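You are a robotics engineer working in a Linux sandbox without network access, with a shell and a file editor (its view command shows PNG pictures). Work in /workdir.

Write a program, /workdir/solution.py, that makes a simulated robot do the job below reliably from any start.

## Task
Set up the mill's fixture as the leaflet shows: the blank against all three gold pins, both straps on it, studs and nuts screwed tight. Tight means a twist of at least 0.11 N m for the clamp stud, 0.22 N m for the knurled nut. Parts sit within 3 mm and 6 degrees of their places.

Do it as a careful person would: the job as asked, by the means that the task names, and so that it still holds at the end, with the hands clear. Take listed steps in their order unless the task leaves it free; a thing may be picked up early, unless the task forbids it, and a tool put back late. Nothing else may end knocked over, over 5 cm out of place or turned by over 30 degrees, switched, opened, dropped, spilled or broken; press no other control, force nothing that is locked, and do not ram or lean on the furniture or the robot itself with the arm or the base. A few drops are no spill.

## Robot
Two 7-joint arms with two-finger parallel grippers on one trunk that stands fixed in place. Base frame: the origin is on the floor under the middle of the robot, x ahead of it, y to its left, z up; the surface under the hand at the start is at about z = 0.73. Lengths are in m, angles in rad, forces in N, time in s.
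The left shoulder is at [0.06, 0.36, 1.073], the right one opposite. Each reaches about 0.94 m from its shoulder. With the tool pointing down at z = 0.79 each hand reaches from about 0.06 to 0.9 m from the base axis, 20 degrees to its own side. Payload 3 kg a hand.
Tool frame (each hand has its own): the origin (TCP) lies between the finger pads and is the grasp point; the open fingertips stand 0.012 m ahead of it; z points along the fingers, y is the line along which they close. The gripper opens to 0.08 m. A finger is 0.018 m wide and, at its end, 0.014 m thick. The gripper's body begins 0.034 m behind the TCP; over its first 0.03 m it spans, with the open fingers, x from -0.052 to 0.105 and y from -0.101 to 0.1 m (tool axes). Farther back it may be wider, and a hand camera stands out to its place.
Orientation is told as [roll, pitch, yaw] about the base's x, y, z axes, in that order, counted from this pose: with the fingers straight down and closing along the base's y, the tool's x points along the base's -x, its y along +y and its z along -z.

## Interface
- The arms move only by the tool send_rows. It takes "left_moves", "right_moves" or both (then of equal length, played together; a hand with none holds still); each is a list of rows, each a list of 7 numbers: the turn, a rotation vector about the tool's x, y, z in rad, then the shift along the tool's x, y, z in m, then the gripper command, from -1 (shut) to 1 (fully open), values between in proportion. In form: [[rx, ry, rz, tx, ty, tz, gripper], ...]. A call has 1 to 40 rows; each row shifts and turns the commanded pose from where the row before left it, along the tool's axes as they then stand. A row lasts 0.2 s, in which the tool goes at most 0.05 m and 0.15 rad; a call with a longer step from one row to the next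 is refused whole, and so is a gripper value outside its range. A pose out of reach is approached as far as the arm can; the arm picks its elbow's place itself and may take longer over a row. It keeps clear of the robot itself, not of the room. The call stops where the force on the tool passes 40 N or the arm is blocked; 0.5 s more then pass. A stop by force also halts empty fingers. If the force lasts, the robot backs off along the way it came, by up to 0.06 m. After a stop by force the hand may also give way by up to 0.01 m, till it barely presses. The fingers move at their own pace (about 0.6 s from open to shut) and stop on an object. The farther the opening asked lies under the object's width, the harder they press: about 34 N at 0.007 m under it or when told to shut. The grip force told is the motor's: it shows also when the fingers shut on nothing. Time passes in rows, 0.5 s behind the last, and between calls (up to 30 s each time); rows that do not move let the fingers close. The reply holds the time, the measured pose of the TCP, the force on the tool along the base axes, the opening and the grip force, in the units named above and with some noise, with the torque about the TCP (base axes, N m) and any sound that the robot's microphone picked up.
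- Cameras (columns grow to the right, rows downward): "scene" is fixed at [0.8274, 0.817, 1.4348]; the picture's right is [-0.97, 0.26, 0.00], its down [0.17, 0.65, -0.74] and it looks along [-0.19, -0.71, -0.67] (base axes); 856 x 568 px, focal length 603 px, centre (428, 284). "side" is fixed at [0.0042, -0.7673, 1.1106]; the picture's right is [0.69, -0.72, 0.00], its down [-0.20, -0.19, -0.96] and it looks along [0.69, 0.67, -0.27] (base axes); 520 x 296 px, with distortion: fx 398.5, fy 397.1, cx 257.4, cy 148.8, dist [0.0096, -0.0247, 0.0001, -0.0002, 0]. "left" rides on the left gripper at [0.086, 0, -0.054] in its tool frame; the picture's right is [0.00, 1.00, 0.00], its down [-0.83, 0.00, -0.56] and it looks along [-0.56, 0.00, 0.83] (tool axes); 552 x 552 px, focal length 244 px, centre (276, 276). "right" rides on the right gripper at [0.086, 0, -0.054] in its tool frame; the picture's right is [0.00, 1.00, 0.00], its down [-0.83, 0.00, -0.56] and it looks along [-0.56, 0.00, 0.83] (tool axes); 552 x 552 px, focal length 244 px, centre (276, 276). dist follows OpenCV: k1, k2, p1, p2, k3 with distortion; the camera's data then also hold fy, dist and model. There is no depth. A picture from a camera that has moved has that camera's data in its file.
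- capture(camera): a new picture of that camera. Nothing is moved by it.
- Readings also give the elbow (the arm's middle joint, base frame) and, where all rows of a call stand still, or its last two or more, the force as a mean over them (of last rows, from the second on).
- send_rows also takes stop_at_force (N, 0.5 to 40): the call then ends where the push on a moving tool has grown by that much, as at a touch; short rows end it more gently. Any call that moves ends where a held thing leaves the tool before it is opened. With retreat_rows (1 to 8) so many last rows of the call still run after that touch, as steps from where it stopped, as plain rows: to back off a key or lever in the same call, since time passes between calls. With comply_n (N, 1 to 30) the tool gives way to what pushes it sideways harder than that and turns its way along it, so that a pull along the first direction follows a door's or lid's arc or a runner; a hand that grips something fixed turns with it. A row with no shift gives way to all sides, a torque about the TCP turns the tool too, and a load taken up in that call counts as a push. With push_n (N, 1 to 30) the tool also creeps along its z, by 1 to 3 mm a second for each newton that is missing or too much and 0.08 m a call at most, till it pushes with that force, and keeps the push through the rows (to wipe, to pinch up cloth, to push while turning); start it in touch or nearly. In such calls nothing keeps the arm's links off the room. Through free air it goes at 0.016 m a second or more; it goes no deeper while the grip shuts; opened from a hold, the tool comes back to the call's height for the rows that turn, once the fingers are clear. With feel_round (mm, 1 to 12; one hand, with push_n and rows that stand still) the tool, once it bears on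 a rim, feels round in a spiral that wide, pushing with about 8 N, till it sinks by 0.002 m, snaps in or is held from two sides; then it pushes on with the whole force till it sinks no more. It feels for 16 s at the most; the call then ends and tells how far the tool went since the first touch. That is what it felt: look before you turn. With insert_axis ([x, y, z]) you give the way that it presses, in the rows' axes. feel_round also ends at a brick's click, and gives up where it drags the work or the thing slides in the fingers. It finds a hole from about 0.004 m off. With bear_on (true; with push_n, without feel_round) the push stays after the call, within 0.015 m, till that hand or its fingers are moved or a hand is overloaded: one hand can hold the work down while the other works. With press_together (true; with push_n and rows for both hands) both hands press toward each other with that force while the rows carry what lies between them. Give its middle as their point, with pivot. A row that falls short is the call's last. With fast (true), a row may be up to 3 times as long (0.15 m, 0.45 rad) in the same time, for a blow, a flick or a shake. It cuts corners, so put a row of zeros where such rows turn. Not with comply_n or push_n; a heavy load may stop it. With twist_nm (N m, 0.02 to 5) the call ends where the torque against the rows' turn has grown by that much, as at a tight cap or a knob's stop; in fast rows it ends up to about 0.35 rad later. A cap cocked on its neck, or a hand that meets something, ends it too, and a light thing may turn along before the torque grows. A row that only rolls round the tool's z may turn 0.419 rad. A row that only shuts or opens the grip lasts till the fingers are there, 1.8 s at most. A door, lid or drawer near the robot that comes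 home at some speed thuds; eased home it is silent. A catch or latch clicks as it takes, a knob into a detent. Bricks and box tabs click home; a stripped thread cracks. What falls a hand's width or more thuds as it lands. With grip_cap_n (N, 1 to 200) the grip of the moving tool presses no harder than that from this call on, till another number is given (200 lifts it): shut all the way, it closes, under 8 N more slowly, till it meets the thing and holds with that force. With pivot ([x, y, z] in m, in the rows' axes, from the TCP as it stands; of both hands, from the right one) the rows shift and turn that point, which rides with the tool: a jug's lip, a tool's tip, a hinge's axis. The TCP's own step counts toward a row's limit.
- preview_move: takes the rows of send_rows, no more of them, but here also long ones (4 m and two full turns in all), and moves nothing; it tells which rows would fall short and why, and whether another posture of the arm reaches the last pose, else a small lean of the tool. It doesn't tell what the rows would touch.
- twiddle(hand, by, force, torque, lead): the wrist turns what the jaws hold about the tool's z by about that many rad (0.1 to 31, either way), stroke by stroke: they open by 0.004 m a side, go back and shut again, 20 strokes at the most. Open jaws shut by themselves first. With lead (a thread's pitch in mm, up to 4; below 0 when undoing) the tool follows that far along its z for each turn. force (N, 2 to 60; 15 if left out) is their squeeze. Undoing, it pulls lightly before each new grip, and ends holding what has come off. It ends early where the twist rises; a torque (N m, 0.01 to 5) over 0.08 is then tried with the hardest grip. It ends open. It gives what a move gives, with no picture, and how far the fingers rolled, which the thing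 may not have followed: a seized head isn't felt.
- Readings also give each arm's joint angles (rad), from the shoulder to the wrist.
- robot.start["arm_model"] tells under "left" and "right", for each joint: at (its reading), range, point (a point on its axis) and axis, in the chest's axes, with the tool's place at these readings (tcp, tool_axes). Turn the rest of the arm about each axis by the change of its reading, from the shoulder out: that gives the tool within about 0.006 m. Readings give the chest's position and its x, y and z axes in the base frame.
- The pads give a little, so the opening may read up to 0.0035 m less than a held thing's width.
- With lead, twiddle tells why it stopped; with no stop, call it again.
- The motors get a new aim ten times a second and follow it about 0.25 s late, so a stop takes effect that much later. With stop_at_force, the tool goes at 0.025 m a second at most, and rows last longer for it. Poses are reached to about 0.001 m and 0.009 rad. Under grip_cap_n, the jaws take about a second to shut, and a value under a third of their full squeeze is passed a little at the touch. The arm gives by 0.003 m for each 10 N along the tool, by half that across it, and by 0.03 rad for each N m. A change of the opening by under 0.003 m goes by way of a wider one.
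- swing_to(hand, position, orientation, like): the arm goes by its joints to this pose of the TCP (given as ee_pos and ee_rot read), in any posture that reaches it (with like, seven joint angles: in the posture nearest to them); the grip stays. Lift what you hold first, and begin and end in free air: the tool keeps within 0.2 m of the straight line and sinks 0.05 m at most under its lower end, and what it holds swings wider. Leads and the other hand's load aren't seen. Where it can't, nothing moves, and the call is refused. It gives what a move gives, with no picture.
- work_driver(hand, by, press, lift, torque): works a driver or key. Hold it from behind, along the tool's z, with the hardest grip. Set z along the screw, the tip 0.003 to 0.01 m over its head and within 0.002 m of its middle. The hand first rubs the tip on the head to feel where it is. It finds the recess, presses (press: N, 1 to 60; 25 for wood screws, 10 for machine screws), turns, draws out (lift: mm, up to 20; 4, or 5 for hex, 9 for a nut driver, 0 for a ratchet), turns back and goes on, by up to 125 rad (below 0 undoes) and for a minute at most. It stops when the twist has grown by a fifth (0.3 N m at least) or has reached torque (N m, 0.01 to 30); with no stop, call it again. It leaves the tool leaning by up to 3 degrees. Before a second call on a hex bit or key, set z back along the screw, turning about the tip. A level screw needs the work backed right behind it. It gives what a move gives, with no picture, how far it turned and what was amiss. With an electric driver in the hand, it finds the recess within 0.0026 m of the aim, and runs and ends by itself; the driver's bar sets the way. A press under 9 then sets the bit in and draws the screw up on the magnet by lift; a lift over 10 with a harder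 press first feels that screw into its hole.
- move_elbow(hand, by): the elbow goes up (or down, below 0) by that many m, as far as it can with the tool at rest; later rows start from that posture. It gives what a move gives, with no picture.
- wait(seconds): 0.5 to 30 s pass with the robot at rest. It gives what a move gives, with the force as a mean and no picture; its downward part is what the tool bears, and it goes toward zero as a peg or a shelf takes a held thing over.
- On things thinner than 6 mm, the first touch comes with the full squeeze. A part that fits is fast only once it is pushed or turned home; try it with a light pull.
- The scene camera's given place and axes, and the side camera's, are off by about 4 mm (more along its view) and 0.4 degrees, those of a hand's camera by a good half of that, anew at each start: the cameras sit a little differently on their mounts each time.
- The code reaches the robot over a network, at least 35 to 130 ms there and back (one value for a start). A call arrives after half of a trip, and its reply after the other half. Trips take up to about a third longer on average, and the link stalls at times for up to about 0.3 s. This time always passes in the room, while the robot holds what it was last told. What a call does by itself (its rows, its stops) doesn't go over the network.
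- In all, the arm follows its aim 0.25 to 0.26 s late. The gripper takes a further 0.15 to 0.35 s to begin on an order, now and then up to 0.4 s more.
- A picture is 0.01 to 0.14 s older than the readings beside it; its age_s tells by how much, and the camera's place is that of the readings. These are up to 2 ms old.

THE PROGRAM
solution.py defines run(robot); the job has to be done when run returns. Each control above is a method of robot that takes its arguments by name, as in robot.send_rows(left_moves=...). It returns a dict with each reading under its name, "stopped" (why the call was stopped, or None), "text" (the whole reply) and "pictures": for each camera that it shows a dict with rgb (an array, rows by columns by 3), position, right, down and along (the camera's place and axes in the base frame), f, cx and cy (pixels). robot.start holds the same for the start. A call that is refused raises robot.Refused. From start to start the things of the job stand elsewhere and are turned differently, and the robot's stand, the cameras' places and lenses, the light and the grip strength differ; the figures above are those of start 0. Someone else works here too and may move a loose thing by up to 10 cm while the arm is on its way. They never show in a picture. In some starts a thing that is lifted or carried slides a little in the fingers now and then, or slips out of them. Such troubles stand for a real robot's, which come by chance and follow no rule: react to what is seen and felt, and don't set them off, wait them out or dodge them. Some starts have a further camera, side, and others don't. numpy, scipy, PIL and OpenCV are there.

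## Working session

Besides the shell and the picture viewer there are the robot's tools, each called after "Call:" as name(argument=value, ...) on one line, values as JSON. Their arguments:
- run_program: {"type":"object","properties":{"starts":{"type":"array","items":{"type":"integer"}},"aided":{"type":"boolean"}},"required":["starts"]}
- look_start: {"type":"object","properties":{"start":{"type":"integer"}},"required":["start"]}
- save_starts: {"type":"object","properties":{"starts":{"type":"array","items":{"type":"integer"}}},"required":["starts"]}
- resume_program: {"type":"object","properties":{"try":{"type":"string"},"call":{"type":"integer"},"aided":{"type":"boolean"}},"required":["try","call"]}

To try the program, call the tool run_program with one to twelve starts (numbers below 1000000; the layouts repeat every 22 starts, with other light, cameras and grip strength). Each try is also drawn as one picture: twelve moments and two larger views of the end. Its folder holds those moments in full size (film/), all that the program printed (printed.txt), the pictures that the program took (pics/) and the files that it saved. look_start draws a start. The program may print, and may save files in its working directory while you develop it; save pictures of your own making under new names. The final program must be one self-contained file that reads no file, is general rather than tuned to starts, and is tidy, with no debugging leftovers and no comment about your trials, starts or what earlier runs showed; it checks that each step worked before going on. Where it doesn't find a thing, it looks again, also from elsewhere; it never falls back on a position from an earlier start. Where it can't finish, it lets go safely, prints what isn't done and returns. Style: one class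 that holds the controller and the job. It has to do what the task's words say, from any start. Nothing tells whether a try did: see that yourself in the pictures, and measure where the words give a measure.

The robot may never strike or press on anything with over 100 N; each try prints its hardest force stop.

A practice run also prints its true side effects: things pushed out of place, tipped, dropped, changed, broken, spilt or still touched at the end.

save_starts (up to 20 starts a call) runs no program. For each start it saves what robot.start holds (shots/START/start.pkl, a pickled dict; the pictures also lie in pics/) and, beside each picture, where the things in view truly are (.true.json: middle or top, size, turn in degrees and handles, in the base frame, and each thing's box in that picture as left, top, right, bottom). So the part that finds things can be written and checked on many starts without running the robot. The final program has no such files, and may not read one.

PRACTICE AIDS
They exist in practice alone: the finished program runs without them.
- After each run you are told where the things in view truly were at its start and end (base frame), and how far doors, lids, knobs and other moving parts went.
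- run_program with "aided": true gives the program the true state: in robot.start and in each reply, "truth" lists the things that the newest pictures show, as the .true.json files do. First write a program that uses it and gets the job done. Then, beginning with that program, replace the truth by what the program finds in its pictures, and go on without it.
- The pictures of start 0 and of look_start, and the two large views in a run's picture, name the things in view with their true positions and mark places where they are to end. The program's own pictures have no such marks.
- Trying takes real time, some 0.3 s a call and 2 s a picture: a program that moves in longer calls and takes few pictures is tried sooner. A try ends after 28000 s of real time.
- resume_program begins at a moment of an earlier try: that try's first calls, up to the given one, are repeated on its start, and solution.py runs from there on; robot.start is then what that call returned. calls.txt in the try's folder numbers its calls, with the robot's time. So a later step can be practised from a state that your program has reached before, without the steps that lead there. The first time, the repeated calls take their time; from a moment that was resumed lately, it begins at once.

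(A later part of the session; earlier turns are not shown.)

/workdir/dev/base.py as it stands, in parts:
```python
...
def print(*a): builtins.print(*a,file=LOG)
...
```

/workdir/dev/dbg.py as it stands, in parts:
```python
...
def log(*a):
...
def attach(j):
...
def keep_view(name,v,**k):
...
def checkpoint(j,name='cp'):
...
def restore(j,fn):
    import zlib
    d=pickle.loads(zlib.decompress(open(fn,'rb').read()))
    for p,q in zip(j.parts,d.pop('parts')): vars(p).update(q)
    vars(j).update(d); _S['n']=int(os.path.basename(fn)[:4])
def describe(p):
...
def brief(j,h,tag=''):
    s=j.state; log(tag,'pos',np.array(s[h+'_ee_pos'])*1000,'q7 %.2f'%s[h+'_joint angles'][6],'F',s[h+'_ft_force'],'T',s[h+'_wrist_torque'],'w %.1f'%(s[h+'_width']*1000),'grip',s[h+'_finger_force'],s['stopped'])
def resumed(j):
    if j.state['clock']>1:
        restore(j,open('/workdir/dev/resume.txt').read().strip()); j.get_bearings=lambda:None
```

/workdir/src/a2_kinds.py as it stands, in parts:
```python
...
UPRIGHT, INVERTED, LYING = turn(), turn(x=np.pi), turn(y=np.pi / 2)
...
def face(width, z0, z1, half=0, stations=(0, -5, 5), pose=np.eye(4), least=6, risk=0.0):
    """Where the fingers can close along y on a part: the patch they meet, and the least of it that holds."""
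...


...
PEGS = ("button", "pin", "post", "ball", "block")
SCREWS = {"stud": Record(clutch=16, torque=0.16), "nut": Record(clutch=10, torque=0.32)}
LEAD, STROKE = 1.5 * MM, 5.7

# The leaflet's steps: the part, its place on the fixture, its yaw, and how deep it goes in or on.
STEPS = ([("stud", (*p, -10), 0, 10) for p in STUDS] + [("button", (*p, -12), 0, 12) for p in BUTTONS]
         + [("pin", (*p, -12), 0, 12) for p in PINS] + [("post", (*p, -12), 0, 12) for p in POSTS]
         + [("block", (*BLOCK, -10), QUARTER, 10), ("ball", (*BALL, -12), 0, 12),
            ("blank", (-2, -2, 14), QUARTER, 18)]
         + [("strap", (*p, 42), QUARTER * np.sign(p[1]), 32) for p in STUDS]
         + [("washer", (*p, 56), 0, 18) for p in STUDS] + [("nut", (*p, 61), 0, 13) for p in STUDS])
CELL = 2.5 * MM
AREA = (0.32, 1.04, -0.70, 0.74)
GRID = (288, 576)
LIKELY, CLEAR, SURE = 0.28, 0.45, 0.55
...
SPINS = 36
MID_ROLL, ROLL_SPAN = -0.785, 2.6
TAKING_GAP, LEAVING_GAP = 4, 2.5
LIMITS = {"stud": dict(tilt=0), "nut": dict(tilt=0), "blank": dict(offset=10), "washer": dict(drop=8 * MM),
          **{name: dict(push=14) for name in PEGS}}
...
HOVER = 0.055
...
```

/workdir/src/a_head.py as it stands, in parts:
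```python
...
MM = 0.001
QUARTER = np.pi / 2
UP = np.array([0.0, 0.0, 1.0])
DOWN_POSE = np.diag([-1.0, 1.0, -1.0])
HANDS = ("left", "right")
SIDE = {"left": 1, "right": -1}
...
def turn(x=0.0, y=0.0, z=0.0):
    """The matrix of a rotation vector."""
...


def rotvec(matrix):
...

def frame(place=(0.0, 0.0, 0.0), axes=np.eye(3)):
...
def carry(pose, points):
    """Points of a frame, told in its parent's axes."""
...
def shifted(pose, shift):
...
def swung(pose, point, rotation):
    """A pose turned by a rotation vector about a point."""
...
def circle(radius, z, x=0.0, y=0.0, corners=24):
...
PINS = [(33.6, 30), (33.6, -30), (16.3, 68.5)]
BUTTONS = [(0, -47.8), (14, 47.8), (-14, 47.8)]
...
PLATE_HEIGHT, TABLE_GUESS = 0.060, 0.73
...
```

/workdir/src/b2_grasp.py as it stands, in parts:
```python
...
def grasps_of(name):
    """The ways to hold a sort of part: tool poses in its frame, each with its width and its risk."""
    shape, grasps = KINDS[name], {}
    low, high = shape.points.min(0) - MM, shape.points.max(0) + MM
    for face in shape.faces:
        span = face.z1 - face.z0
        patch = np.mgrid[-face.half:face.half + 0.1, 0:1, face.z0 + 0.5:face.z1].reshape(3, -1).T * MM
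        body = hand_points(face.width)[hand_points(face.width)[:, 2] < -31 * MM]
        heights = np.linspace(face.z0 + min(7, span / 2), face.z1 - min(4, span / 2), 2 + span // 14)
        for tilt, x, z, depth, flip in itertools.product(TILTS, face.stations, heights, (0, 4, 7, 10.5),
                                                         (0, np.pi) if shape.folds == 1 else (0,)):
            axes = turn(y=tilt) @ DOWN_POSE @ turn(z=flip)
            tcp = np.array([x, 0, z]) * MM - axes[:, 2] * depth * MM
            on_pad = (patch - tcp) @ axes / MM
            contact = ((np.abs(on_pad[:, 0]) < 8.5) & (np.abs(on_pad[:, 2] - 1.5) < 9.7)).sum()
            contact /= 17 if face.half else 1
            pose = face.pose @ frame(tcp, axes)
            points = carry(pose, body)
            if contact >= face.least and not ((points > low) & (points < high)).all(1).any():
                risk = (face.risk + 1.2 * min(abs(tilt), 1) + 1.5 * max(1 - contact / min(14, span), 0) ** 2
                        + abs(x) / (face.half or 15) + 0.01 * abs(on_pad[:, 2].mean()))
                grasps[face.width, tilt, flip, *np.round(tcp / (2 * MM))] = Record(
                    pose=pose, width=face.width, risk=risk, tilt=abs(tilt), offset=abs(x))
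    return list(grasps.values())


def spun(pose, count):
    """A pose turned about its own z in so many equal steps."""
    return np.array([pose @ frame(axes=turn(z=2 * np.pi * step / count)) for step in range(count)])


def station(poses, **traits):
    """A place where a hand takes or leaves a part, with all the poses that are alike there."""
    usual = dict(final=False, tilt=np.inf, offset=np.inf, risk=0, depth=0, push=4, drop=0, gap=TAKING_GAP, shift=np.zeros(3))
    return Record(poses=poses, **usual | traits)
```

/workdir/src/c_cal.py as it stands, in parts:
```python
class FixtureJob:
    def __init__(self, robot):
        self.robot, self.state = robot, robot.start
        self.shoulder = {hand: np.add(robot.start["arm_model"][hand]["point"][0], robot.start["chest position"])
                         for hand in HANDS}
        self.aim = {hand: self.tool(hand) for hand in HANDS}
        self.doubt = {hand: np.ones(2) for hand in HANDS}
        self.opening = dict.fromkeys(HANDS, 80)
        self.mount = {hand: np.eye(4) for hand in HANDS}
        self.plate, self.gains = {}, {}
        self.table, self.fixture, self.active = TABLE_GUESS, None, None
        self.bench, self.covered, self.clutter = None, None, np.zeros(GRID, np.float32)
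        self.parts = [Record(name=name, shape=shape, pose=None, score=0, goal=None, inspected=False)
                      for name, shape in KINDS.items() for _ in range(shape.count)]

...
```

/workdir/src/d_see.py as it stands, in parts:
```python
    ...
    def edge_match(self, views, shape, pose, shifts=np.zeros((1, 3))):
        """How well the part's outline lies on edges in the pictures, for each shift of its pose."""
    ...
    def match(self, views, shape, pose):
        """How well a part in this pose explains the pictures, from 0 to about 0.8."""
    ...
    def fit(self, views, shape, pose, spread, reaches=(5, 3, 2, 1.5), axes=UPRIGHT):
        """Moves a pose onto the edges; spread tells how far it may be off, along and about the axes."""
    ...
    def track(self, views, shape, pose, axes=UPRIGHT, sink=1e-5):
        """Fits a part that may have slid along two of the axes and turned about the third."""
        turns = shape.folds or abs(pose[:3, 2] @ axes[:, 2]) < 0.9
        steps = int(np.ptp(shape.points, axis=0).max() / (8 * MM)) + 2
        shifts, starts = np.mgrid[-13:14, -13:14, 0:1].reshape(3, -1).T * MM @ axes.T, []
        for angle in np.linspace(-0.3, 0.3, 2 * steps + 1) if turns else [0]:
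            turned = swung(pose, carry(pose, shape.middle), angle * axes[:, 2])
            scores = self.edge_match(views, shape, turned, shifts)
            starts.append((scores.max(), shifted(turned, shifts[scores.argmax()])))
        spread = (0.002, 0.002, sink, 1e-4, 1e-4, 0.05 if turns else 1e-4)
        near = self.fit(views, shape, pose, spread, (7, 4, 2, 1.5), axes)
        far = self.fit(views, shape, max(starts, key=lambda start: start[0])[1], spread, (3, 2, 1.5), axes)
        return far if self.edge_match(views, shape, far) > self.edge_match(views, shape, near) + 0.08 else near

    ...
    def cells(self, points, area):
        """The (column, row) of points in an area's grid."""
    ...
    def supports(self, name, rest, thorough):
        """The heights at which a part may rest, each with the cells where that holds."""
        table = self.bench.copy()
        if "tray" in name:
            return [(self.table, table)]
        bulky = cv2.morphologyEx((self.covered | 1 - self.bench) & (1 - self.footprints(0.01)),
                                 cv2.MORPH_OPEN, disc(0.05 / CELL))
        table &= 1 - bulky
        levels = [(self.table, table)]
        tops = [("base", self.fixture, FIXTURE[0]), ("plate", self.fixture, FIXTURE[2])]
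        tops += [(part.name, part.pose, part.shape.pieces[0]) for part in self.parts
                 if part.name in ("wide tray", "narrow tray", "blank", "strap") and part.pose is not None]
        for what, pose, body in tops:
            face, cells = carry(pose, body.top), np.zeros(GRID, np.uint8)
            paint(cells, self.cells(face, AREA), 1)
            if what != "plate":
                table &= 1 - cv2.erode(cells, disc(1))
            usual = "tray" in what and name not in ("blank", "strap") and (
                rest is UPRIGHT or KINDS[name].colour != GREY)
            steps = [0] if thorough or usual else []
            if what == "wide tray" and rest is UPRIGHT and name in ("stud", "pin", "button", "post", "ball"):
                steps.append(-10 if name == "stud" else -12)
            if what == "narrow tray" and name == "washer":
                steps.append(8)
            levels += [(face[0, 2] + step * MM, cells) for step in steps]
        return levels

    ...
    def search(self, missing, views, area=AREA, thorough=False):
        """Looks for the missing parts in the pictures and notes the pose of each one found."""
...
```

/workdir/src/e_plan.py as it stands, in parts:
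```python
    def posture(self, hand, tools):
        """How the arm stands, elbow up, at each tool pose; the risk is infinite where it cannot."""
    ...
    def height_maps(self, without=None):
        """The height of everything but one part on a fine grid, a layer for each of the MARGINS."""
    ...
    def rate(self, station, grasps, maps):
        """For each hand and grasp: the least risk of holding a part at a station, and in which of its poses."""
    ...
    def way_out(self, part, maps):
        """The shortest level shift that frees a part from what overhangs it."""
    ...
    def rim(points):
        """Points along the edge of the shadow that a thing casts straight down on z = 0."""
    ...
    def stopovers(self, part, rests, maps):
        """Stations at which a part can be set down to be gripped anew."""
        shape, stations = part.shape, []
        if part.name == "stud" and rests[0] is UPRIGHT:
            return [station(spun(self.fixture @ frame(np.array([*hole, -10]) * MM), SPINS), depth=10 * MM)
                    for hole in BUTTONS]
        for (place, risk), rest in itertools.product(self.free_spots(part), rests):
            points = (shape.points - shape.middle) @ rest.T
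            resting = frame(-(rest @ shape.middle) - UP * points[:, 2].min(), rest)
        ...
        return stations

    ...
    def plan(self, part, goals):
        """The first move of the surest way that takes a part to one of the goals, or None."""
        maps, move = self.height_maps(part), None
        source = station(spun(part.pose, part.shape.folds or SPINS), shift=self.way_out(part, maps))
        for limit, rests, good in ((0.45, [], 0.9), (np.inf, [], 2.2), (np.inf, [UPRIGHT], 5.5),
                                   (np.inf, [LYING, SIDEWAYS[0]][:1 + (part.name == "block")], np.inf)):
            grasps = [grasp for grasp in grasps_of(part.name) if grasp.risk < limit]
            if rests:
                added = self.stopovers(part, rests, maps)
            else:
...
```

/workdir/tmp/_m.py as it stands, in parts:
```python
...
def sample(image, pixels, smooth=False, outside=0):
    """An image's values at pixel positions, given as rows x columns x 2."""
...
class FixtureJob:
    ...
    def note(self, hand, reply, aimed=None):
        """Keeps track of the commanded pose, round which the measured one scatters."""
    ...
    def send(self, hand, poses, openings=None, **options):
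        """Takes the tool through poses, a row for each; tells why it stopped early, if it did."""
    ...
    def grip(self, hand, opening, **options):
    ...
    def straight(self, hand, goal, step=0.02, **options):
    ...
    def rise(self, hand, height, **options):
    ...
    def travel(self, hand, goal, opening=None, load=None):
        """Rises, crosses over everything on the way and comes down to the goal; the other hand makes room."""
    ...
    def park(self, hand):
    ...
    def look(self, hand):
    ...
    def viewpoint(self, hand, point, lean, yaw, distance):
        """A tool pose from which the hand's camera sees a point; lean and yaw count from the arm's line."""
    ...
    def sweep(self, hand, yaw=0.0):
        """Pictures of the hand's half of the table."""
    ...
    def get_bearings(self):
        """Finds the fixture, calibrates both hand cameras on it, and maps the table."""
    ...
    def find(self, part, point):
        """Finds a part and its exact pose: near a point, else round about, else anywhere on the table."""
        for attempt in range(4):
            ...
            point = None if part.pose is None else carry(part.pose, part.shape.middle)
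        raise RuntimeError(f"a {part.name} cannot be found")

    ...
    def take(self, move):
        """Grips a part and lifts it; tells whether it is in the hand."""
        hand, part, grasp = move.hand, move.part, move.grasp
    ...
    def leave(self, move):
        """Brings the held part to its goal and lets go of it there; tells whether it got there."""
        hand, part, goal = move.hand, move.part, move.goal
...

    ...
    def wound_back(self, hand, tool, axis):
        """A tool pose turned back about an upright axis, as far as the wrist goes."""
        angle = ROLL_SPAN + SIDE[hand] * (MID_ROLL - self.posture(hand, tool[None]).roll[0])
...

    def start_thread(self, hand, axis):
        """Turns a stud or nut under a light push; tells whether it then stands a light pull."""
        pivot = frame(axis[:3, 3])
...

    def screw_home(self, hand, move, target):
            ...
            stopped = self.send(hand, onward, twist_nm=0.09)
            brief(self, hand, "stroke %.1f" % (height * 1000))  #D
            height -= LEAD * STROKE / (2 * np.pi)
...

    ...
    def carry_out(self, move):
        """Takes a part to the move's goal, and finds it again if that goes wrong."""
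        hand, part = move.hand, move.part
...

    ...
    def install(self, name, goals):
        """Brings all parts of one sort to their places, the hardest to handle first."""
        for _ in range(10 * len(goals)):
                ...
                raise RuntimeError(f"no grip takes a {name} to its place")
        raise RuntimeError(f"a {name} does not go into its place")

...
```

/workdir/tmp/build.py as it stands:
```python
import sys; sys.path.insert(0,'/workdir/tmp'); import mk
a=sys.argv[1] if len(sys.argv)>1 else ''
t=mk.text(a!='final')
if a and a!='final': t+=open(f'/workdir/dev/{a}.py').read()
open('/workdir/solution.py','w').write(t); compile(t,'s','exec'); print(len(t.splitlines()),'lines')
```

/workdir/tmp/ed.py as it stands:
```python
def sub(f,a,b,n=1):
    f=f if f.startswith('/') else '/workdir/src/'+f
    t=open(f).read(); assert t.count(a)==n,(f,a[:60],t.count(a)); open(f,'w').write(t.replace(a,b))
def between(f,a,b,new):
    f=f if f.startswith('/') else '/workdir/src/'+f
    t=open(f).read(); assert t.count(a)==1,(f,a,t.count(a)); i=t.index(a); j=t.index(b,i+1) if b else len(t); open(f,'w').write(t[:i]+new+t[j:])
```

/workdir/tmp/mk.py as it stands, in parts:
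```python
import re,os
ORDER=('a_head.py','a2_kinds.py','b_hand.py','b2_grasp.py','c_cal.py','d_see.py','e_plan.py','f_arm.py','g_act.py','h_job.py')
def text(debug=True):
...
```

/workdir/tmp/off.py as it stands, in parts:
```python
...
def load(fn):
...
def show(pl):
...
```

```bash
cd /workdir; cp -r src tmp/src_016; cat > src/g_act.py <<'E'

    # Finding a part again

    def survey(self, point, distance):
        """Pictures of a point from three sides."""
        reach = {hand: np.linalg.norm(point - self.shoulder[hand]) - 0.1 * (hand == self.active) for hand in HANDS}
        hand, views = min(reach, key=reach.get), []
        for yaw in (1.3, 0, -1.3):
            self.travel(hand, self.viewpoint(hand, point, 0, yaw, distance), 80)
            views.append(self.look(hand))
            keep_view("survey", views[-1])  #D
        return views

    def inspect(self, part, point, radius, distance):
        """Looks for a part round a point, and for those of its neighbours that are no longer where they were."""
        views = self.survey(point, distance)
        strays = [(other, other.pose) for other in self.loose() if other is not part and other.pose is not None
                  and np.linalg.norm(middle_of(other) - point) < 0.1
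                  and self.match(views, other.shape, other.pose) < LIKELY]
        part.pose, part.score = None, 0
        self.search([part], views, self.area_round(point, radius), thorough=True)
        log("inspect", part.name, point * 1000, radius, "->", part.score, *describe(part), "strays", [o.name for o, _ in strays])  #D
        for other, pose in strays:
            other.pose, other.score, other.inspected = None, 0, False
            self.search([other], views, self.area_round(point, 0.14), thorough=True)
            log("stray", other.name, other.score, *describe(other))  #D
            if other.score < CLEAR:
                other.pose = pose

    def area_round(self, point, radius):
        corners = np.round(self.cells(point + [[-radius], [radius]], AREA)[:, ::-1]).clip(0, GRID)
        return (corners * CELL + [AREA[0], AREA[2]]).T.ravel()

    def find(self, part, point):
        """Finds a part and its exact pose: near a point, else round about, else anywhere on the table."""
        for attempt in range(4):
            if point is not None:
                self.inspect(part, point, 0.035, 0.17)
                if part.score > CLEAR - 0.04 * attempt:
                    part.inspected = True
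                    return
            if attempt == 0 and point is not None:
                self.inspect(part, point, 0.16, 0.28)
            elif attempt < 3:
                self.search_table(part, (0, 0.9, -0.9)[attempt])
            point = None if part.pose is None else middle_of(part)
        raise RuntimeError(f"a {part.name} cannot be found")

    def search_table(self, part, yaw):
        hands = sorted(HANDS, key=lambda hand: hand != self.active)
        views = [view for hand in hands for view in self.sweep(hand, yaw)]
        part.pose, part.score = None, 0
        self.search([part], views, thorough=True)

    # Taking and leaving

    def grab(self, move, force=200):
        """Comes down over a part that is seen to be there and shuts the fingers; tells whether they hold it."""
        hand, part, grasp = move.hand, move.part, move.grasp
        opening = grasp.width + 2 * TAKING_GAP
        if not self.travel(hand, shifted(move.source @ grasp.pose, HOVER * UP), opening):
            return False
        view = self.look(hand)
        turns = part.shape.folds or abs(move.source[2, 2]) < 0.9
        seen = self.fit([view], part.shape, move.source, (0.004, 0.004, 1e-5, 1e-4, 1e-4, 0.1 if turns else 1e-4),
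                        (7, 4, 2, 1.5))
        score, agrees = self.match([view], part.shape, seen), apart(part.shape, seen, move.source) < 4 * MM
        keep_view("hover_" + part.name, view, name_=part.name, prior=move.source, pose=seen)  #D
        log("hover", part.name, "score", score, "moved", (seen - move.source)[:3, 3] * 1000, apart(part.shape, seen, move.source) * 1000)  #D
        if score < 0.15 or not (part.inspected or agrees and score > LIKELY):
            return False
        part.pose = seen if agrees else move.source
        tool = part.pose @ grasp.pose
        self.straight(hand, shifted(tool, (HOVER - 0.012) * UP))
        touched = self.straight(hand, tool, stop_at_force=4)
        log("down", (self.tool(hand) - tool)[:3, 3] * 1000, self.state[hand + "_ft_force"])  #D
        if self.tool(hand)[2, 3] - tool[2, 3] < 3 * MM:
            if touched:
                self.rise(hand, 0.7 * MM)
            self.grip(hand, 0, grip_cap_n=force)
            log("gripped", self.width(hand), grasp.width, self.state[hand + "_ft_force"], self.state[hand + "_finger_force"])  #D
            if self.holds(hand) and (grasp.rough or self.grips_as_planned(move)):
                part.held = np.linalg.solve(self.tool(hand), part.pose)
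                part.held[1, 3] -= carry(part.held, part.shape.middle)[1]
                return True
        self.let_go(hand, opening)
        return False

    def take(self, move):
        """Grips a part and lifts it; tells whether it is in the hand."""
        hand = move.hand
        if not self.grab(move):
            return False
        if move.shift.any():
            self.rise(hand, 2 * MM)
            self.straight(hand, shifted(self.aim[hand], move.shift), stop_at_force=15)
        if not self.rise(hand, 0.03, stop_at_force=15) and self.holds(hand):
            log("lifted", self.width(hand), self.state[hand + "_ft_force"])  #D
            self.carrying = move
            return True
        self.let_go(hand, move.grasp.width + 2 * TAKING_GAP)
        return False

    def holds(self, hand):
        return 3 < self.width(hand) and self.opening[hand] == 0

    def grips_as_planned(self, move):
        return -3.5 < self.width(move.hand) - move.grasp.width < 1.5

    def let_go(self, hand, opening):
        self.grip(hand, opening, grip_cap_n=200)
        self.carrying = None
        self.rise(hand, HOVER, stop_at_force=15)

    def check_hold(self, move):
        """Measures how the part sits between the fingers; tells whether that is still as it was gripped."""
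        part, view, tool = move.part, self.look(move.hand), self.tool(move.hand)
        pose = self.track([view], part.shape, tool @ part.held, tool[:3, [2, 0, 1]], 0.0002)
        held = np.linalg.solve(tool, pose)
        slide = np.linalg.norm(carry(held, part.shape.middle) - carry(part.held, part.shape.middle))
        twist = np.linalg.norm(rotvec(held[:3, :3] @ part.held[:3, :3].T))
        keep_view("held_" + part.name, view, name_=part.name, prior=tool @ part.held, pose=pose, tool=tool)  #D
        log("held", part.name, "edges", self.edge_match([view], part.shape, tool @ part.held)[0], self.edge_match([view], part.shape, pose)[0], "shift", (carry(held, part.shape.middle) - carry(part.held, part.shape.middle)) * 1000, "turn", np.degrees(twist), "w", self.width(move.hand), "SLID" * int(slide > 2.5 * MM or twist > 0.07))  #D
        part.held = held
        return slide < 2.5 * MM and twist < 0.07 and self.grips_as_planned(move)

    def leave(self, move):
        """Brings the held part to its goal and lets go of it there; tells whether it got there."""
        hand, part, goal = move.hand, move.part, move.goal
        target = self.as_seen(hand, shifted(move.target, goal.shift))
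        thread = goal.final and SCREWS.get(part.name)
        if thread:
            target = self.wound_back(hand, target @ np.linalg.inv(part.held), target) @ part.held
        allowed = goal.depth + 4 * MM if thread else goal.drop + 3 * MM if goal.depth else np.inf

        def tool_at(height):
            return shifted(target, height * UP) @ np.linalg.inv(part.held)

        def short():
            return (self.tool(hand) @ part.held - target)[2, 3]

        for attempt in range(3):
            if not self.travel(hand, tool_at(goal.depth + 0.025), load=part) or not self.holds(hand):
                return False
            if not self.check_hold(move) and goal.final:
                return False
            self.straight(hand, tool_at(goal.depth + 0.013))
            self.straight(hand, tool_at(goal.depth + 0.006))
            self.straight(hand, tool_at(goal.drop or -6 * MM), stop_at_force=goal.push)
            log("touch", short() * 1000, (self.tool(hand) - tool_at(0))[:2, 3] * 1000, self.state[hand + "_ft_force"])  #D
            if self.holds(hand) and (short() > allowed or thread and attempt):
                self.send(hand, [self.aim[hand]] * 2, push_n=max(goal.push, 8), feel_round=3,
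                          insert_axis=(-self.aim[hand][2, :3]).tolist())
                log("felt", short() * 1000, (self.tool(hand) - tool_at(0))[:2, 3] * 1000, self.state[hand + "_ft_force"])  #D
            if not self.holds(hand):
                return False
            if short() < allowed and (not thread or self.start_thread(hand, target)):
                break
            self.rise(hand, goal.depth + 0.02 - short(), stop_at_force=15)
        else:
            return False
        if thread:
            self.screw_home(move, target, short())
            self.tighten(hand, part.name, target)
        elif goal.final and part.name == "blank":
            self.bed_blank(hand)
        elif goal.drop and short() < goal.drop - 2 * MM:
            self.rise(hand, goal.drop - 2 * MM - short())
        part.pose = move.target
        self.let_go(hand, thread.width + 2 * TAKING_GAP if thread else move.grasp.width + 2 * goal.gap)
        return True

    def set_down(self, move):
        """Leaves the held part in the open, or else where it came from."""
        part, maps, side = move.part, self.height_maps(move.part), HANDS.index(move.hand)
        choices = [(5, move.source, station([move.source], shift=move.shift))]
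        for place in self.stopovers(part, part.shape.rests[:2], maps):
            risks, turns = self.rate(place, [move.grasp], maps)
            choices.append((risks[side, 0], place.poses[turns[side, 0]], place))
        _, target, goal = min(choices, key=lambda choice: choice[0])
        log("SET DOWN", part.name, target[:3, 3] * 1000)  #D
        return self.leave(Record(**vars(move) | dict(goal=goal, target=target)))

    def drag_clear(self, part):
        """Pinches a part that cannot be taken where it lies, and drags it into the open."""
        move = self.plan_drag(part)
        log("DRAG", part.name, move and (move.hand, move.risk, move.grasp.width, move.shift * 1000))  #D
        if not move:
            raise RuntimeError(f"no grip takes a {part.name} to its place")
        if self.grab(move, force=12):
            self.straight(move.hand, shifted(self.aim[move.hand], move.shift + MM * UP), 0.005, stop_at_force=10)
            part.pose = self.tool(move.hand) @ part.held
            self.let_go(move.hand, move.grasp.width + 2 * TAKING_GAP)
        self.find(part, middle_of(part))

    # Screwing and bedding

    def wound_back(self, hand, tool, axis):
        """A tool pose turned back about an upright axis, as far as the wrist goes."""
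        angle = ROLL_SPAN + SIDE[hand] * (MID_ROLL - self.posture(hand, tool[None]).roll[0])
        return swung(tool, axis[:3, 3], angle * UP)

    def start_thread(self, hand, axis):
        """Turns a stud or nut under a light push; tells whether it then stands a light pull."""
        poses = [swung(self.aim[hand], axis[:3, 3], -angle * UP) for angle in np.linspace(0, 2 * ROLL_SPAN, 39)[1:]]
        self.send(hand, poses, push_n=6, twist_nm=0.15)
        brief(self, hand, "started")  #D
        return self.holds(hand) and self.rise(hand, 7 * MM, stop_at_force=8) and self.holds(hand)

    def wind_back(self, hand, axis, height, opening):
        """Opens the fingers, rolls the wrist back for a whole stroke and centres the hand on an axis."""
        start = self.wound_back(hand, frame(axis[:3, 3] + height * UP, DOWN_POSE), axis)
        start = start @ frame(axes=turn(z=ROLL_SPAN - STROKE / 2))
        turned = (rotvec(start[:3, :3].T @ self.aim[hand][:3, :3])[2] + 0.1) % (2 * np.pi) - 0.1
        self.grip(hand, opening)
        self.straight(hand, start @ frame(axes=turn(z=turned)))
        self.send(hand, [self.aim[hand] @ frame(axes=turn(z=-angle)) for angle in np.linspace(0, turned, 16)[1:]])

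    def screw_home(self, move, axis, height):
        """Runs a started stud or nut down with a grip that slips at the seat."""
        hand, thread = move.hand, SCREWS[move.part.name]
        while height > -LEAD:
            self.wind_back(hand, axis, max(height, 0) + move.grasp.pose[2, 3], move.grasp.width + 2 * TAKING_GAP)
            self.grip(hand, 0, grip_cap_n=thread.clutch)
            stroke = [self.aim[hand] @ frame(UP * LEAD * angle / (2 * np.pi), turn(z=angle))
                      for angle in np.linspace(0, STROKE, 15)[1:]]
            stopped = self.send(hand, stroke, twist_nm=0.09)
            brief(self, hand, "stroke %.1f" % (height * 1000))  #D
            height -= LEAD * STROKE / (2 * np.pi)
            if stopped and height < LEAD:
                break

    def tighten(self, hand, name, axis):
        """Tightens a stud or nut by its knurl."""
        thread = SCREWS[name]
        self.wind_back(hand, axis, (self.aim[hand] - axis)[2, 3], thread.width + 2 * TAKING_GAP)
        self.straight(hand, shifted(self.aim[hand], UP * (thread.knurl - (self.aim[hand] - axis)[2, 3])),
                      stop_at_force=4) and self.rise(hand, MM)
        for torque in thread.torques:
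            self.grip(hand, 0, grip_cap_n=200)
            brief(self, hand, "knurl")  #D
            if abs(self.width(hand) - thread.width) > 4:
                break
            self.note(hand, self.robot.twiddle(hand=hand, by=6, force=30, torque=torque, lead=LEAD / MM))
            if "torque" in (self.state["stopped"] or ""):
                return
        self.let_go(hand, thread.width + 2 * TAKING_GAP)
        raise RuntimeError(f"a {name} does not come tight")

    def bed_blank(self, hand):
        """Slides the held blank till the pins stop it, then eases off so that they stand upright against it."""
        axes, stops = self.plate[hand][:3, :3], np.zeros(3)
        for index, way in enumerate(axes.T[:2]):
            self.straight(hand, shifted(self.aim[hand], 10 * MM * way), 0.8 * MM, stop_at_force=5)
            stops[index] = self.tool(hand)[:3, 3] @ way - PIN_PLAY
            brief(self, hand, "slid")  #D
            self.straight(hand, shifted(self.aim[hand], -2 * PIN_PLAY * way))
        for _ in range(10):
            tool = self.tool(hand)
            error = axes @ ((stops - tool[:3, 3] @ axes) * [1, 1, 0])
            askew = np.arctan(axes[:, 1] @ tool[:3, 1] / (axes[:, 0] @ tool[:3, 1]))
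            log("creep", error * 1000, askew * 1000)  #D
            if np.linalg.norm(error) < 0.2 * MM and abs(askew) < 0.003:
                break
            step = error * min(1, 0.4 * MM / (np.linalg.norm(error) + 1e-9))
            self.send(hand, [shifted(swung(self.aim[hand], tool[:3, 3], -np.clip(askew, -0.004, 0.004) * UP), step)])

    # Checking

    def as_seen(self, hand, pose):
        """A pose near the fixture, as one hand measures it."""
        return self.plate[hand] @ np.linalg.solve(self.fixture, pose)

    def locate(self, part, views):
        """The pose of a part that is seen in or just over its place, else None."""
        hand, shape = views[0].hand, part.shape
        place = self.as_seen(hand, min(part.goal.poses, key=lambda pose: apart(shape, pose, part.pose)))
        if part.name in SHIFTABLE:
            fits = [self.track(views, shape, place)]
        else:
            fits = [self.fit(views, shape, shifted(place, height * UP), (0.0007, 0.0007, 0.003, 1e-4, 1e-4, 1e-4))
                    for height in (0, 0.5 * part.goal.depth, part.goal.depth)]
        scores = [self.edge_match(views, shape, pose)[0] - 0.05 * (pose is not fits[0]) for pose in fits]
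        seen = fits[np.argmax(scores)]
        keep_view("placed_" + part.name, views[-1], name_=part.name, prior=place, pose=seen)  #D
        log("placed", part.name, len(views), "edges", np.array(scores), "off", (seen - place)[:3, 3] * 1000, np.degrees(rotvec(seen[:3, :3] @ place[:3, :3].T)[2]))  #D
        return self.fixture @ np.linalg.solve(self.plate[hand], seen) if max(scores) > 0.33 else None

    def sits_right(self, part, pose):
        if part.name == "blank":
            pins = carry(np.linalg.solve(pose, self.fixture), np.c_[PINS, np.zeros(3)] * MM) / MM
            gaps = (np.abs(pins[:, :2]) - (60, 25)).max(1) - 8
            log("gaps", gaps)  #D
            return gaps.max() < 0.4 and np.linalg.norm((pose - self.fixture)[:2, 3]) < 2.8 * MM
        place = min(part.goal.poses, key=lambda place: apart(part.shape, place, pose))
        twist = np.linalg.norm(rotvec(pose[:3, :3] @ place[:3, :3].T))
        return np.linalg.norm((pose - place)[:3, 3]) < 2.2 * MM and twist < 0.055

    def confirm(self, part, views=None):
        """Makes sure by sight that a part sits in its place; else sets it right, or notes it as loose."""
        seen = views and self.locate(part, views)
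        for _ in range(4):
            if seen is None or not self.sits_right(part, seen):
                seen = self.locate(part, self.survey(middle_of(part), 0.18))
            if seen is None:
                part.goal = None
                return self.find(part, middle_of(part))
            if self.sits_right(part, seen):
                return None
            part.pose, part.inspected = seen, True
            if part.name not in SHIFTABLE:
                part.goal = None
                return None
            self.reseat(part)
        raise RuntimeError(f"a {part.name} does not stay in its place")

    def reseat(self, part):
        """Shifts the blank or a strap back to its place without lifting it."""
        move = self.plan(part, [part.goal])
        log("RESEAT", part.name, move and move.goal.final)  #D
        if move and move.goal.final and self.grab(move):
            tool = self.as_seen(move.hand, shifted(move.target, move.goal.shift / 2)) @ np.linalg.inv(part.held)
            self.straight(move.hand, tool, 2 * MM, stop_at_force=12)
            if part.name == "blank":
                self.bed_blank(move.hand)
            part.pose = move.target
            self.let_go(move.hand, move.grasp.width + 2 * LEAVING_GAP)

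    def review(self):
        """Checks that the blank and the straps have kept their places."""
        views = self.survey(self.fixture[:3, 3] + 0.045 * UP, 0.2)
        for part in self.parts:
            if part.name in SHIFTABLE:
                self.confirm(part, views)
                if part.goal is None:
                    raise RuntimeError(f"a {part.name} has left its place")
E
cat > src/h_job.py <<'E'

    # The job

    def loose(self):
        return [part for part in self.parts if part.shape.faces and part.goal is None]

    def carry_out(self, move):
        """Takes a part to the move's goal, and finds it again if that goes wrong."""
        hand, part = move.hand, move.part
        log("MOVE", part.name, hand, "final" if move.goal.final else "relay", "risk", move.risk, "grasp", move.grasp.risk, move.grasp.width, move.grasp.pose[:3, 3] * 1000, "tilts", np.degrees(np.arccos([-(pose @ move.grasp.pose)[2, 2] for pose in (move.source, move.target)])), "from", move.source[:3, 3] * 1000, "to", move.target[:3, 3] * 1000, "shift", move.shift * 1000)  #D
        if not self.take(move):
            part.misses += 1
            self.find(part, middle_of(part))
            return
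        part.inspected, part.misses, part.score = False, 0, 1
        arrived = self.leave(move)
        if not arrived and self.holds(hand) and self.set_down(move):
            self.find(part, middle_of(part))
            return
        if not arrived:
            log("LOST", part.name)  #D
            part.pose = self.tool(hand) @ part.held
            self.let_go(hand, move.grasp.width + 2 * TAKING_GAP)
        if move.goal.final and np.linalg.norm((part.pose - move.target)[:2, 3]) < 0.03:
            part.goal = move.goal
            self.confirm(part, [self.look(hand)] if arrived and part.name != "blank" else None)
            if not arrived and part.name in SCREWS:
                part.goal = None
        elif not arrived:
            self.find(part, middle_of(part) * [1, 1, 0] + (self.table + 0.03) * UP)

    def install(self, name, goals):
        """Brings all parts of one sort to their places, the hardest to handle first."""
        for _ in range(6 + 6 * len(goals)):
            checkpoint(self)  #D
            loose = [part for part in self.loose() if part.name == name]
            if not loose:
                return
            if name == "nut":
                self.review()
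            for part in loose:
                if part.pose is None:
                    self.find(part, None)
                elif not part.inspected and (part.score < CLEAR or part.pose[2, 2] < 0.999):
                    self.find(part, middle_of(part))
            free = [goal for goal in goals if not any(
                part.goal and np.array_equal(part.goal.poses, goal.poses) for part in self.parts)]
            moves = [move for part in loose if part.misses < 3 and (move := self.plan(part, free))]
            if moves:
                self.carry_out(max(moves, key=lambda move: move.risk))
            elif not loose[0].inspected:
                self.find(loose[0], middle_of(loose[0]))
            else:
                loose[0].misses = 0
                self.drag_clear(loose[0])
        raise RuntimeError(f"a {name} does not go into its place")

    def work(self):
        try:
            resumed(self)  #D
            self.get_bearings()
            for p in self.parts: log(p.name, *describe(p), p.score)  #D
            for name, steps in itertools.groupby(STEPS, lambda step: step[0]):
                self.install(name, [self.goal(*step) for step in steps])
            self.review()
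            print("The fixture is set up.")
            log("DONE")  #D
        except (RuntimeError, self.robot.Refused) as trouble:
            log("TROUBLE", trouble)  #D
            print(f"Not finished: {trouble}. Still loose: {', '.join(part.name for part in self.loose()) or 'nothing'}.")
            if self.carrying:
                self.set_down(self.carrying)
        if self.active:
            self.park(self.active)


def run(robot):
    cv2.setNumThreads(1)
    job = FixtureJob(robot)
    attach(job)  #D
    job.work()
E
python - <<'E'
import sys; sys.path.insert(0,'tmp')
from ed import *
sub('d_see.py','self.edge_match(views, shape, near) + 0.08','self.edge_match(views, shape, near) + 0.2')
sub('d_see.py','if what == "wide tray" and rest is UPRIGHT and name in ("stud", "pin", "button", "post", "ball"):','holed = what == "wide tray" or what == "plate" and thorough\n            if holed and rest is UPRIGHT and name in ("stud", "pin", "button", "post", "ball"):')
between('a2_kinds.py','SCREWS = ','# The leaflet','''SHIFTABLE = ("blank", "strap")

# The grip that slips at the seat, the knurl's width and the height to grip it at, and the torques to try.
SCREWS = {"stud": Record(clutch=16, width=20, knurl=50.5 * MM, torques=(0.2, 0.2, 0.17, 0.15)),
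          "nut": Record(clutch=10, width=34, knurl=18 * MM, torques=(0.34, 0.34, 0.3, 0.27))}
LEAD, STROKE = 1.5 * MM, 5.7
PIN_PLAY = 0.9 * MM

''')
sub('a2_kinds.py','("blank", (-2, -2, 14), QUARTER, 18)','("blank", (1.2, 1.1, 14), QUARTER, 18)')
between('a2_kinds.py','LIMITS = ','DETOUR','''LIMITS = {"stud": dict(tilt=0), "nut": dict(tilt=0), "washer": dict(drop=7 * MM, push=8),
          "blank": dict(offset=0, shift=np.array([-3.5, -3.5, 0]) * MM), **{name: dict(push=14) for name in PEGS}}
''')
sub('b2_grasp.py','pose=pose, width=face.width, risk=risk, tilt=abs(tilt), offset=abs(x))','pose=pose, width=face.width, risk=risk, tilt=abs(tilt), offset=abs(x), rough=False)')
sub('b2_grasp.py','def spun(','''def pinches_of(part):
    """Rough grips across a part as it lies, from all sides, good enough to drag it."""
    points, pinches = carry(part.pose, part.shape.points), []
    for yaw, tilt in itertools.product(np.arange(0, 2 * np.pi, np.pi / 12), (0, 0.5, -0.5, 0.9, -0.9)):
        level = turn(z=yaw)
        low, high = (points @ level).min(0), (points @ level).max(0)
        width = 2 * round((high[1] - low[1]) / (2 * MM))
        z = max(low[2] + (2.5 + 12.6 * np.cos(tilt) + 9 * abs(np.sin(tilt))) * MM, high[2] - 0.028)
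        for offset in (0, 0.2, -0.2, 0.4, -0.4) if width <= 80 - 2 * TAKING_GAP else ():
            tcp = np.r_[(low + high)[:2] / 2 + [offset * (high - low)[0] + 7 * MM * np.sin(-tilt), 0], z]
            pose = np.linalg.solve(part.pose, frame(level @ tcp, level @ turn(y=tilt) @ DOWN_POSE))
            pinches.append(Record(pose=pose, width=width, risk=abs(tilt) + 3 * abs(offset) + width / 40,
                                  tilt=0, offset=0, rough=True))
    return pinches


def middle_of(part):
    return carry(part.pose, part.shape.middle)


def apart(shape, pose, other):
    """How far any point of a part moves from one pose to another."""
    return np.linalg.norm(carry(pose, shape.points) - carry(other, shape.points), axis=1).max()


def spun(''')
sub('b2_grasp.py','''    usual = dict(final=False, tilt=np.inf, offset=np.inf, risk=0, depth=0, push=4, drop=0, gap=TAKING_GAP, shift=np.zeros(3))''','''    usual = dict(final=False, tilt=np.inf, offset=np.inf, risk=0, depth=0, push=4, drop=0, gap=TAKING_GAP,
                 shift=np.zeros(3))''')
sub('c_cal.py','score=0, goal=None, inspected=False)','score=0, goal=None, inspected=False, misses=0)')
sub('c_cal.py','self.table, self.fixture, self.active = TABLE_GUESS, None, None','self.table, self.fixture, self.active, self.carrying = TABLE_GUESS, None, None, None')
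between('e_plan.py','''        if part.name == "stud" and rests[0] is UPRIGHT:''','        for (place, risk), rest','')
sub('e_plan.py','''            if rests:
                added''','''            if rests and rests[0] is UPRIGHT and part.name == "stud":
                added = [station(spun(self.fixture @ frame(np.array([*hole, -10]) * MM), SPINS), depth=10 * MM)
                         for hole in BUTTONS]
            elif rests:
                added''')
sub('e_plan.py','''        source = station(spun(part.pose, part.shape.folds or SPINS), shift=self.way_out(part, maps))''','''        source = station(spun(part.pose, part.shape.folds or SPINS),
                         shift=np.zeros(3) if part.goal else self.way_out(part, maps))''')
open('src/e_plan.py','a').write('''
    def plan_drag(self, part):
        """A move that drags a part to where it has more room, or None."""
        maps, points, pinches = self.height_maps(part), carry(part.pose, part.shape.points), pinches_of(part)
        floor = (np.abs(maps[..., 0] - points[:, 2].min()) < 5 * MM) & cv2.resize(self.bench, None, fx=2, fy=2)
        room = cv2.distanceTransform(floor, cv2.DIST_L2, 5).clip(0, 25) * CELL / 2
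        moves = []
        for shift in np.vstack([circle(length, 0, corners=16) for length in (25, 45)]):
            path = sample(room, 2 * self.cells(self.rim(points) + np.linspace(0, shift, 8)[:, None], AREA))
            blocked = (path == 0).sum(1)
            if blocked[-1] == 0 and blocked.max() == blocked[0]:
                risks = self.rate(station(part.pose[None], shift=shift), pinches, maps)[0]
                risks += [pinch.risk for pinch in pinches]
                hand, pinch = np.unravel_index(risks.argmin(), risks.shape)
                reach = min(np.linalg.norm(points[0] + shift - shoulder) for shoulder in self.shoulder.values())
                moves.append(Record(part=part, hand=HANDS[hand], grasp=pinches[pinch], source=part.pose, shift=shift,
                                    risk=risks.min() - 100 * path[-1].min() + 20 * max(reach - 0.75, 0)))
        return min((move for move in moves if move.risk < np.inf), key=lambda move: move.risk, default=None)
''')
sub('/workdir/dev/dbg.py',"for p,q in zip(j.parts,d.pop('parts')): vars(p).update(q)","for p,q in zip(j.parts,d.pop('parts')): vars(p).update({'misses':0}|q)")
E
cat > tmp/t13.py <<'E'
from off import *
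j=load('/workdir/runs/016_start18/0190_cp.z')
p=[p for p in j.parts if p.name=='button' and p.goal is None and p.pose[2,2]<.5][0]
t=time.time(); m=j.plan_drag(p); T=m.source@m.grasp.pose; print(time.time()-t,m.hand,m.risk,m.grasp.width,m.shift*1000,T,middle_of(p)*1000,T[:3,3]*1000)
p.pose=shifted(p.pose,m.shift)
print([show(j.plan(p,[j.goal(*s)])) for s in STEPS if s[0]=='button'])
for tl in (.5,-.5): 
    A=turn(y=tl)@DOWN_POSE; print(tl,A[:,2])
E
cd tmp; export OMP_NUM_THREADS=1 OPENBLAS_NUM_THREADS=1; python t13.py
```

```text
0.2293100357055664 left -1.7636784765737024 28 [-41.57 -17.22   0.  ] [[-0.88 -0.   -0.48  0.48]
 [ 0.    1.    0.    0.4 ]
 [ 0.48  0.   -0.88  0.75]
 [ 0.    0.    0.    1.  ]] [480.56 400.64 739.87] [479.13 399.38 748.95]
['button>RELAY:l 7.9/1.6 w18 t30/30', 'button>RELAY:l 7.9/1.6 w18 t30/30', None]
0.5 [-0.48  0.   -0.88]
-0.5 [ 0.48  0.   -0.88]
```

```bash
cd /workdir; python - <<'E'
import sys; sys.path.insert(0,'tmp')
from ed import *
sub('b2_grasp.py','7 * MM * np.sin(-tilt)','7 * MM * np.sin(tilt)')
between('/workdir/dev/dbg.py','def resumed(j):',None,'''def resumed(j):
    import zlib
    if j.state['clock']>1:
        def far(fn):
            d=pickle.loads(zlib.decompress(open(fn,'rb').read()))
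            return sum(np.abs(d['aim'][h]-j.tool(h)).sum() for h in ('left','right'))
        fn=min(open('/workdir/dev/resume.txt').read().split(),key=far)
        restore(j,fn); j.get_bearings=lambda:None; log('resumed',fn)
''')
E
cat > tmp/L <<'E'
#!/bin/bash
# L run [from-pattern] : condensed log
grep -v -E "  travel|\.\. send_rows \{'(stop_at_force|twist_nm)[^}]*\} \| stopped in row [0-9]+ \([a-z]+ hand\): the (force on the tool changed|torque grew)" /workdir/runs/$1/log.txt | awk '{ $3=""; $4=""; print }' | sed -E 's/stopped in row.*(changed by|grew by).*/STOP/; s/  +/ /g' | sed -n "/${2:-.}/,\$p" | cut -c1-${W:-170}
E
chmod +x tmp/L; ls runs/016_start9/*cp.z | tail -8; printf "/workdir/runs/016_start9/0281_cp.z\n/workdir/runs/016_start18/0190_cp.z\n" > dev/resume.txt; python tmp/build.py
```

```text
runs/016_start9/0281_cp.z
runs/016_start9/0301_cp.z
runs/016_start9/0315_cp.z
runs/016_start9/0329_cp.z
runs/016_start9/0343_cp.z
runs/016_start9/0357_cp.z
runs/016_start9/0403_cp.z
runs/016_start9/0449_cp.z
1601 lines
```

Call:
resume_program(try="016_start9", call=281)

```text
start 9: the program ran to its end; ended at 762 s after 85 calls; force stops 3, the hardest at 41 N; side effects: none; picture: runs/018_start9/film.png
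truly, at the start (base frame, m): rest button middle [0.463, 0.316, 0.743], turned 40.0 degrees; locating pin middle [0.617, 0.469, 0.752], turned 140.0 degrees; rest button middle [0.447, 0.148, 0.743], turned 80.0 degrees; locating pin middle [0.58, 0.304, 0.76], turned -90.0 degrees; rest button middle [0.488, 0.368, 0.743], turned 109.0 degrees; locating pin middle [0.58, 0.256, 0.76], turned -90.0 degrees; datum ball middle [0.72, 0.042, 0.755], turned -162.0 degrees; setting block middle [0.743, -0.258, 0.746], turned 130.0 degrees; flat blank middle [0.53, -0.212, 0.744], turned 2.0 degrees; heel post middle [0.446, 0.401, 0.757], turned -16.0 degrees; toe strap middle [0.59, -0.313, 0.737], turned -23.0 degrees; thick washer middle [0.68, -0.243, 0.752], turned -90.0 degrees; heel post middle [0.844, 0.332, 0.757], turned 8.0 degrees; toe strap middle [0.501, -0.465, 0.737], turned -129.0 degrees; thick washer middle [0.68, -0.289, 0.752], turned -90.0 degrees; clamp stud middle [0.632, 0.352, 0.782], turned -90.0 degrees
truly, at the end (base frame, m): rest button middle [0.463, 0.316, 0.743], turned 40.0 degrees; locating pin middle [0.617, 0.469, 0.752], turned 140.0 degrees; rest button middle [0.447, 0.148, 0.743], turned 80.0 degrees; locating pin middle [0.58, 0.304, 0.76], turned -90.0 degrees; rest button middle [0.488, 0.368, 0.743], turned 109.0 degrees; locating pin middle [0.58, 0.256, 0.76], turned -90.0 degrees; datum ball middle [0.72, 0.042, 0.755], turned -162.0 degrees; setting block middle [0.743, -0.258, 0.746], turned 130.0 degrees; flat blank middle [0.53, -0.212, 0.744], turned 2.0 degrees; heel post middle [0.446, 0.401, 0.757], turned -16.0 degrees; toe strap middle [0.59, -0.313, 0.737], turned -23.0 degrees; thick washer middle [0.68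, -0.243, 0.752], turned -90.0 degrees; heel post middle [0.844, 0.332, 0.757], turned 8.0 degrees; toe strap middle [0.501, -0.465, 0.737], turned -129.0 degrees; thick washer middle [0.68, -0.289, 0.752], turned -90.0 degrees; clamp stud middle [0.615, 0.073, 0.822], turned 40.0 degrees
Not finished: a blank cannot be found. Still loose: blank, strap, strap, nut, nut, washer, washer.
```

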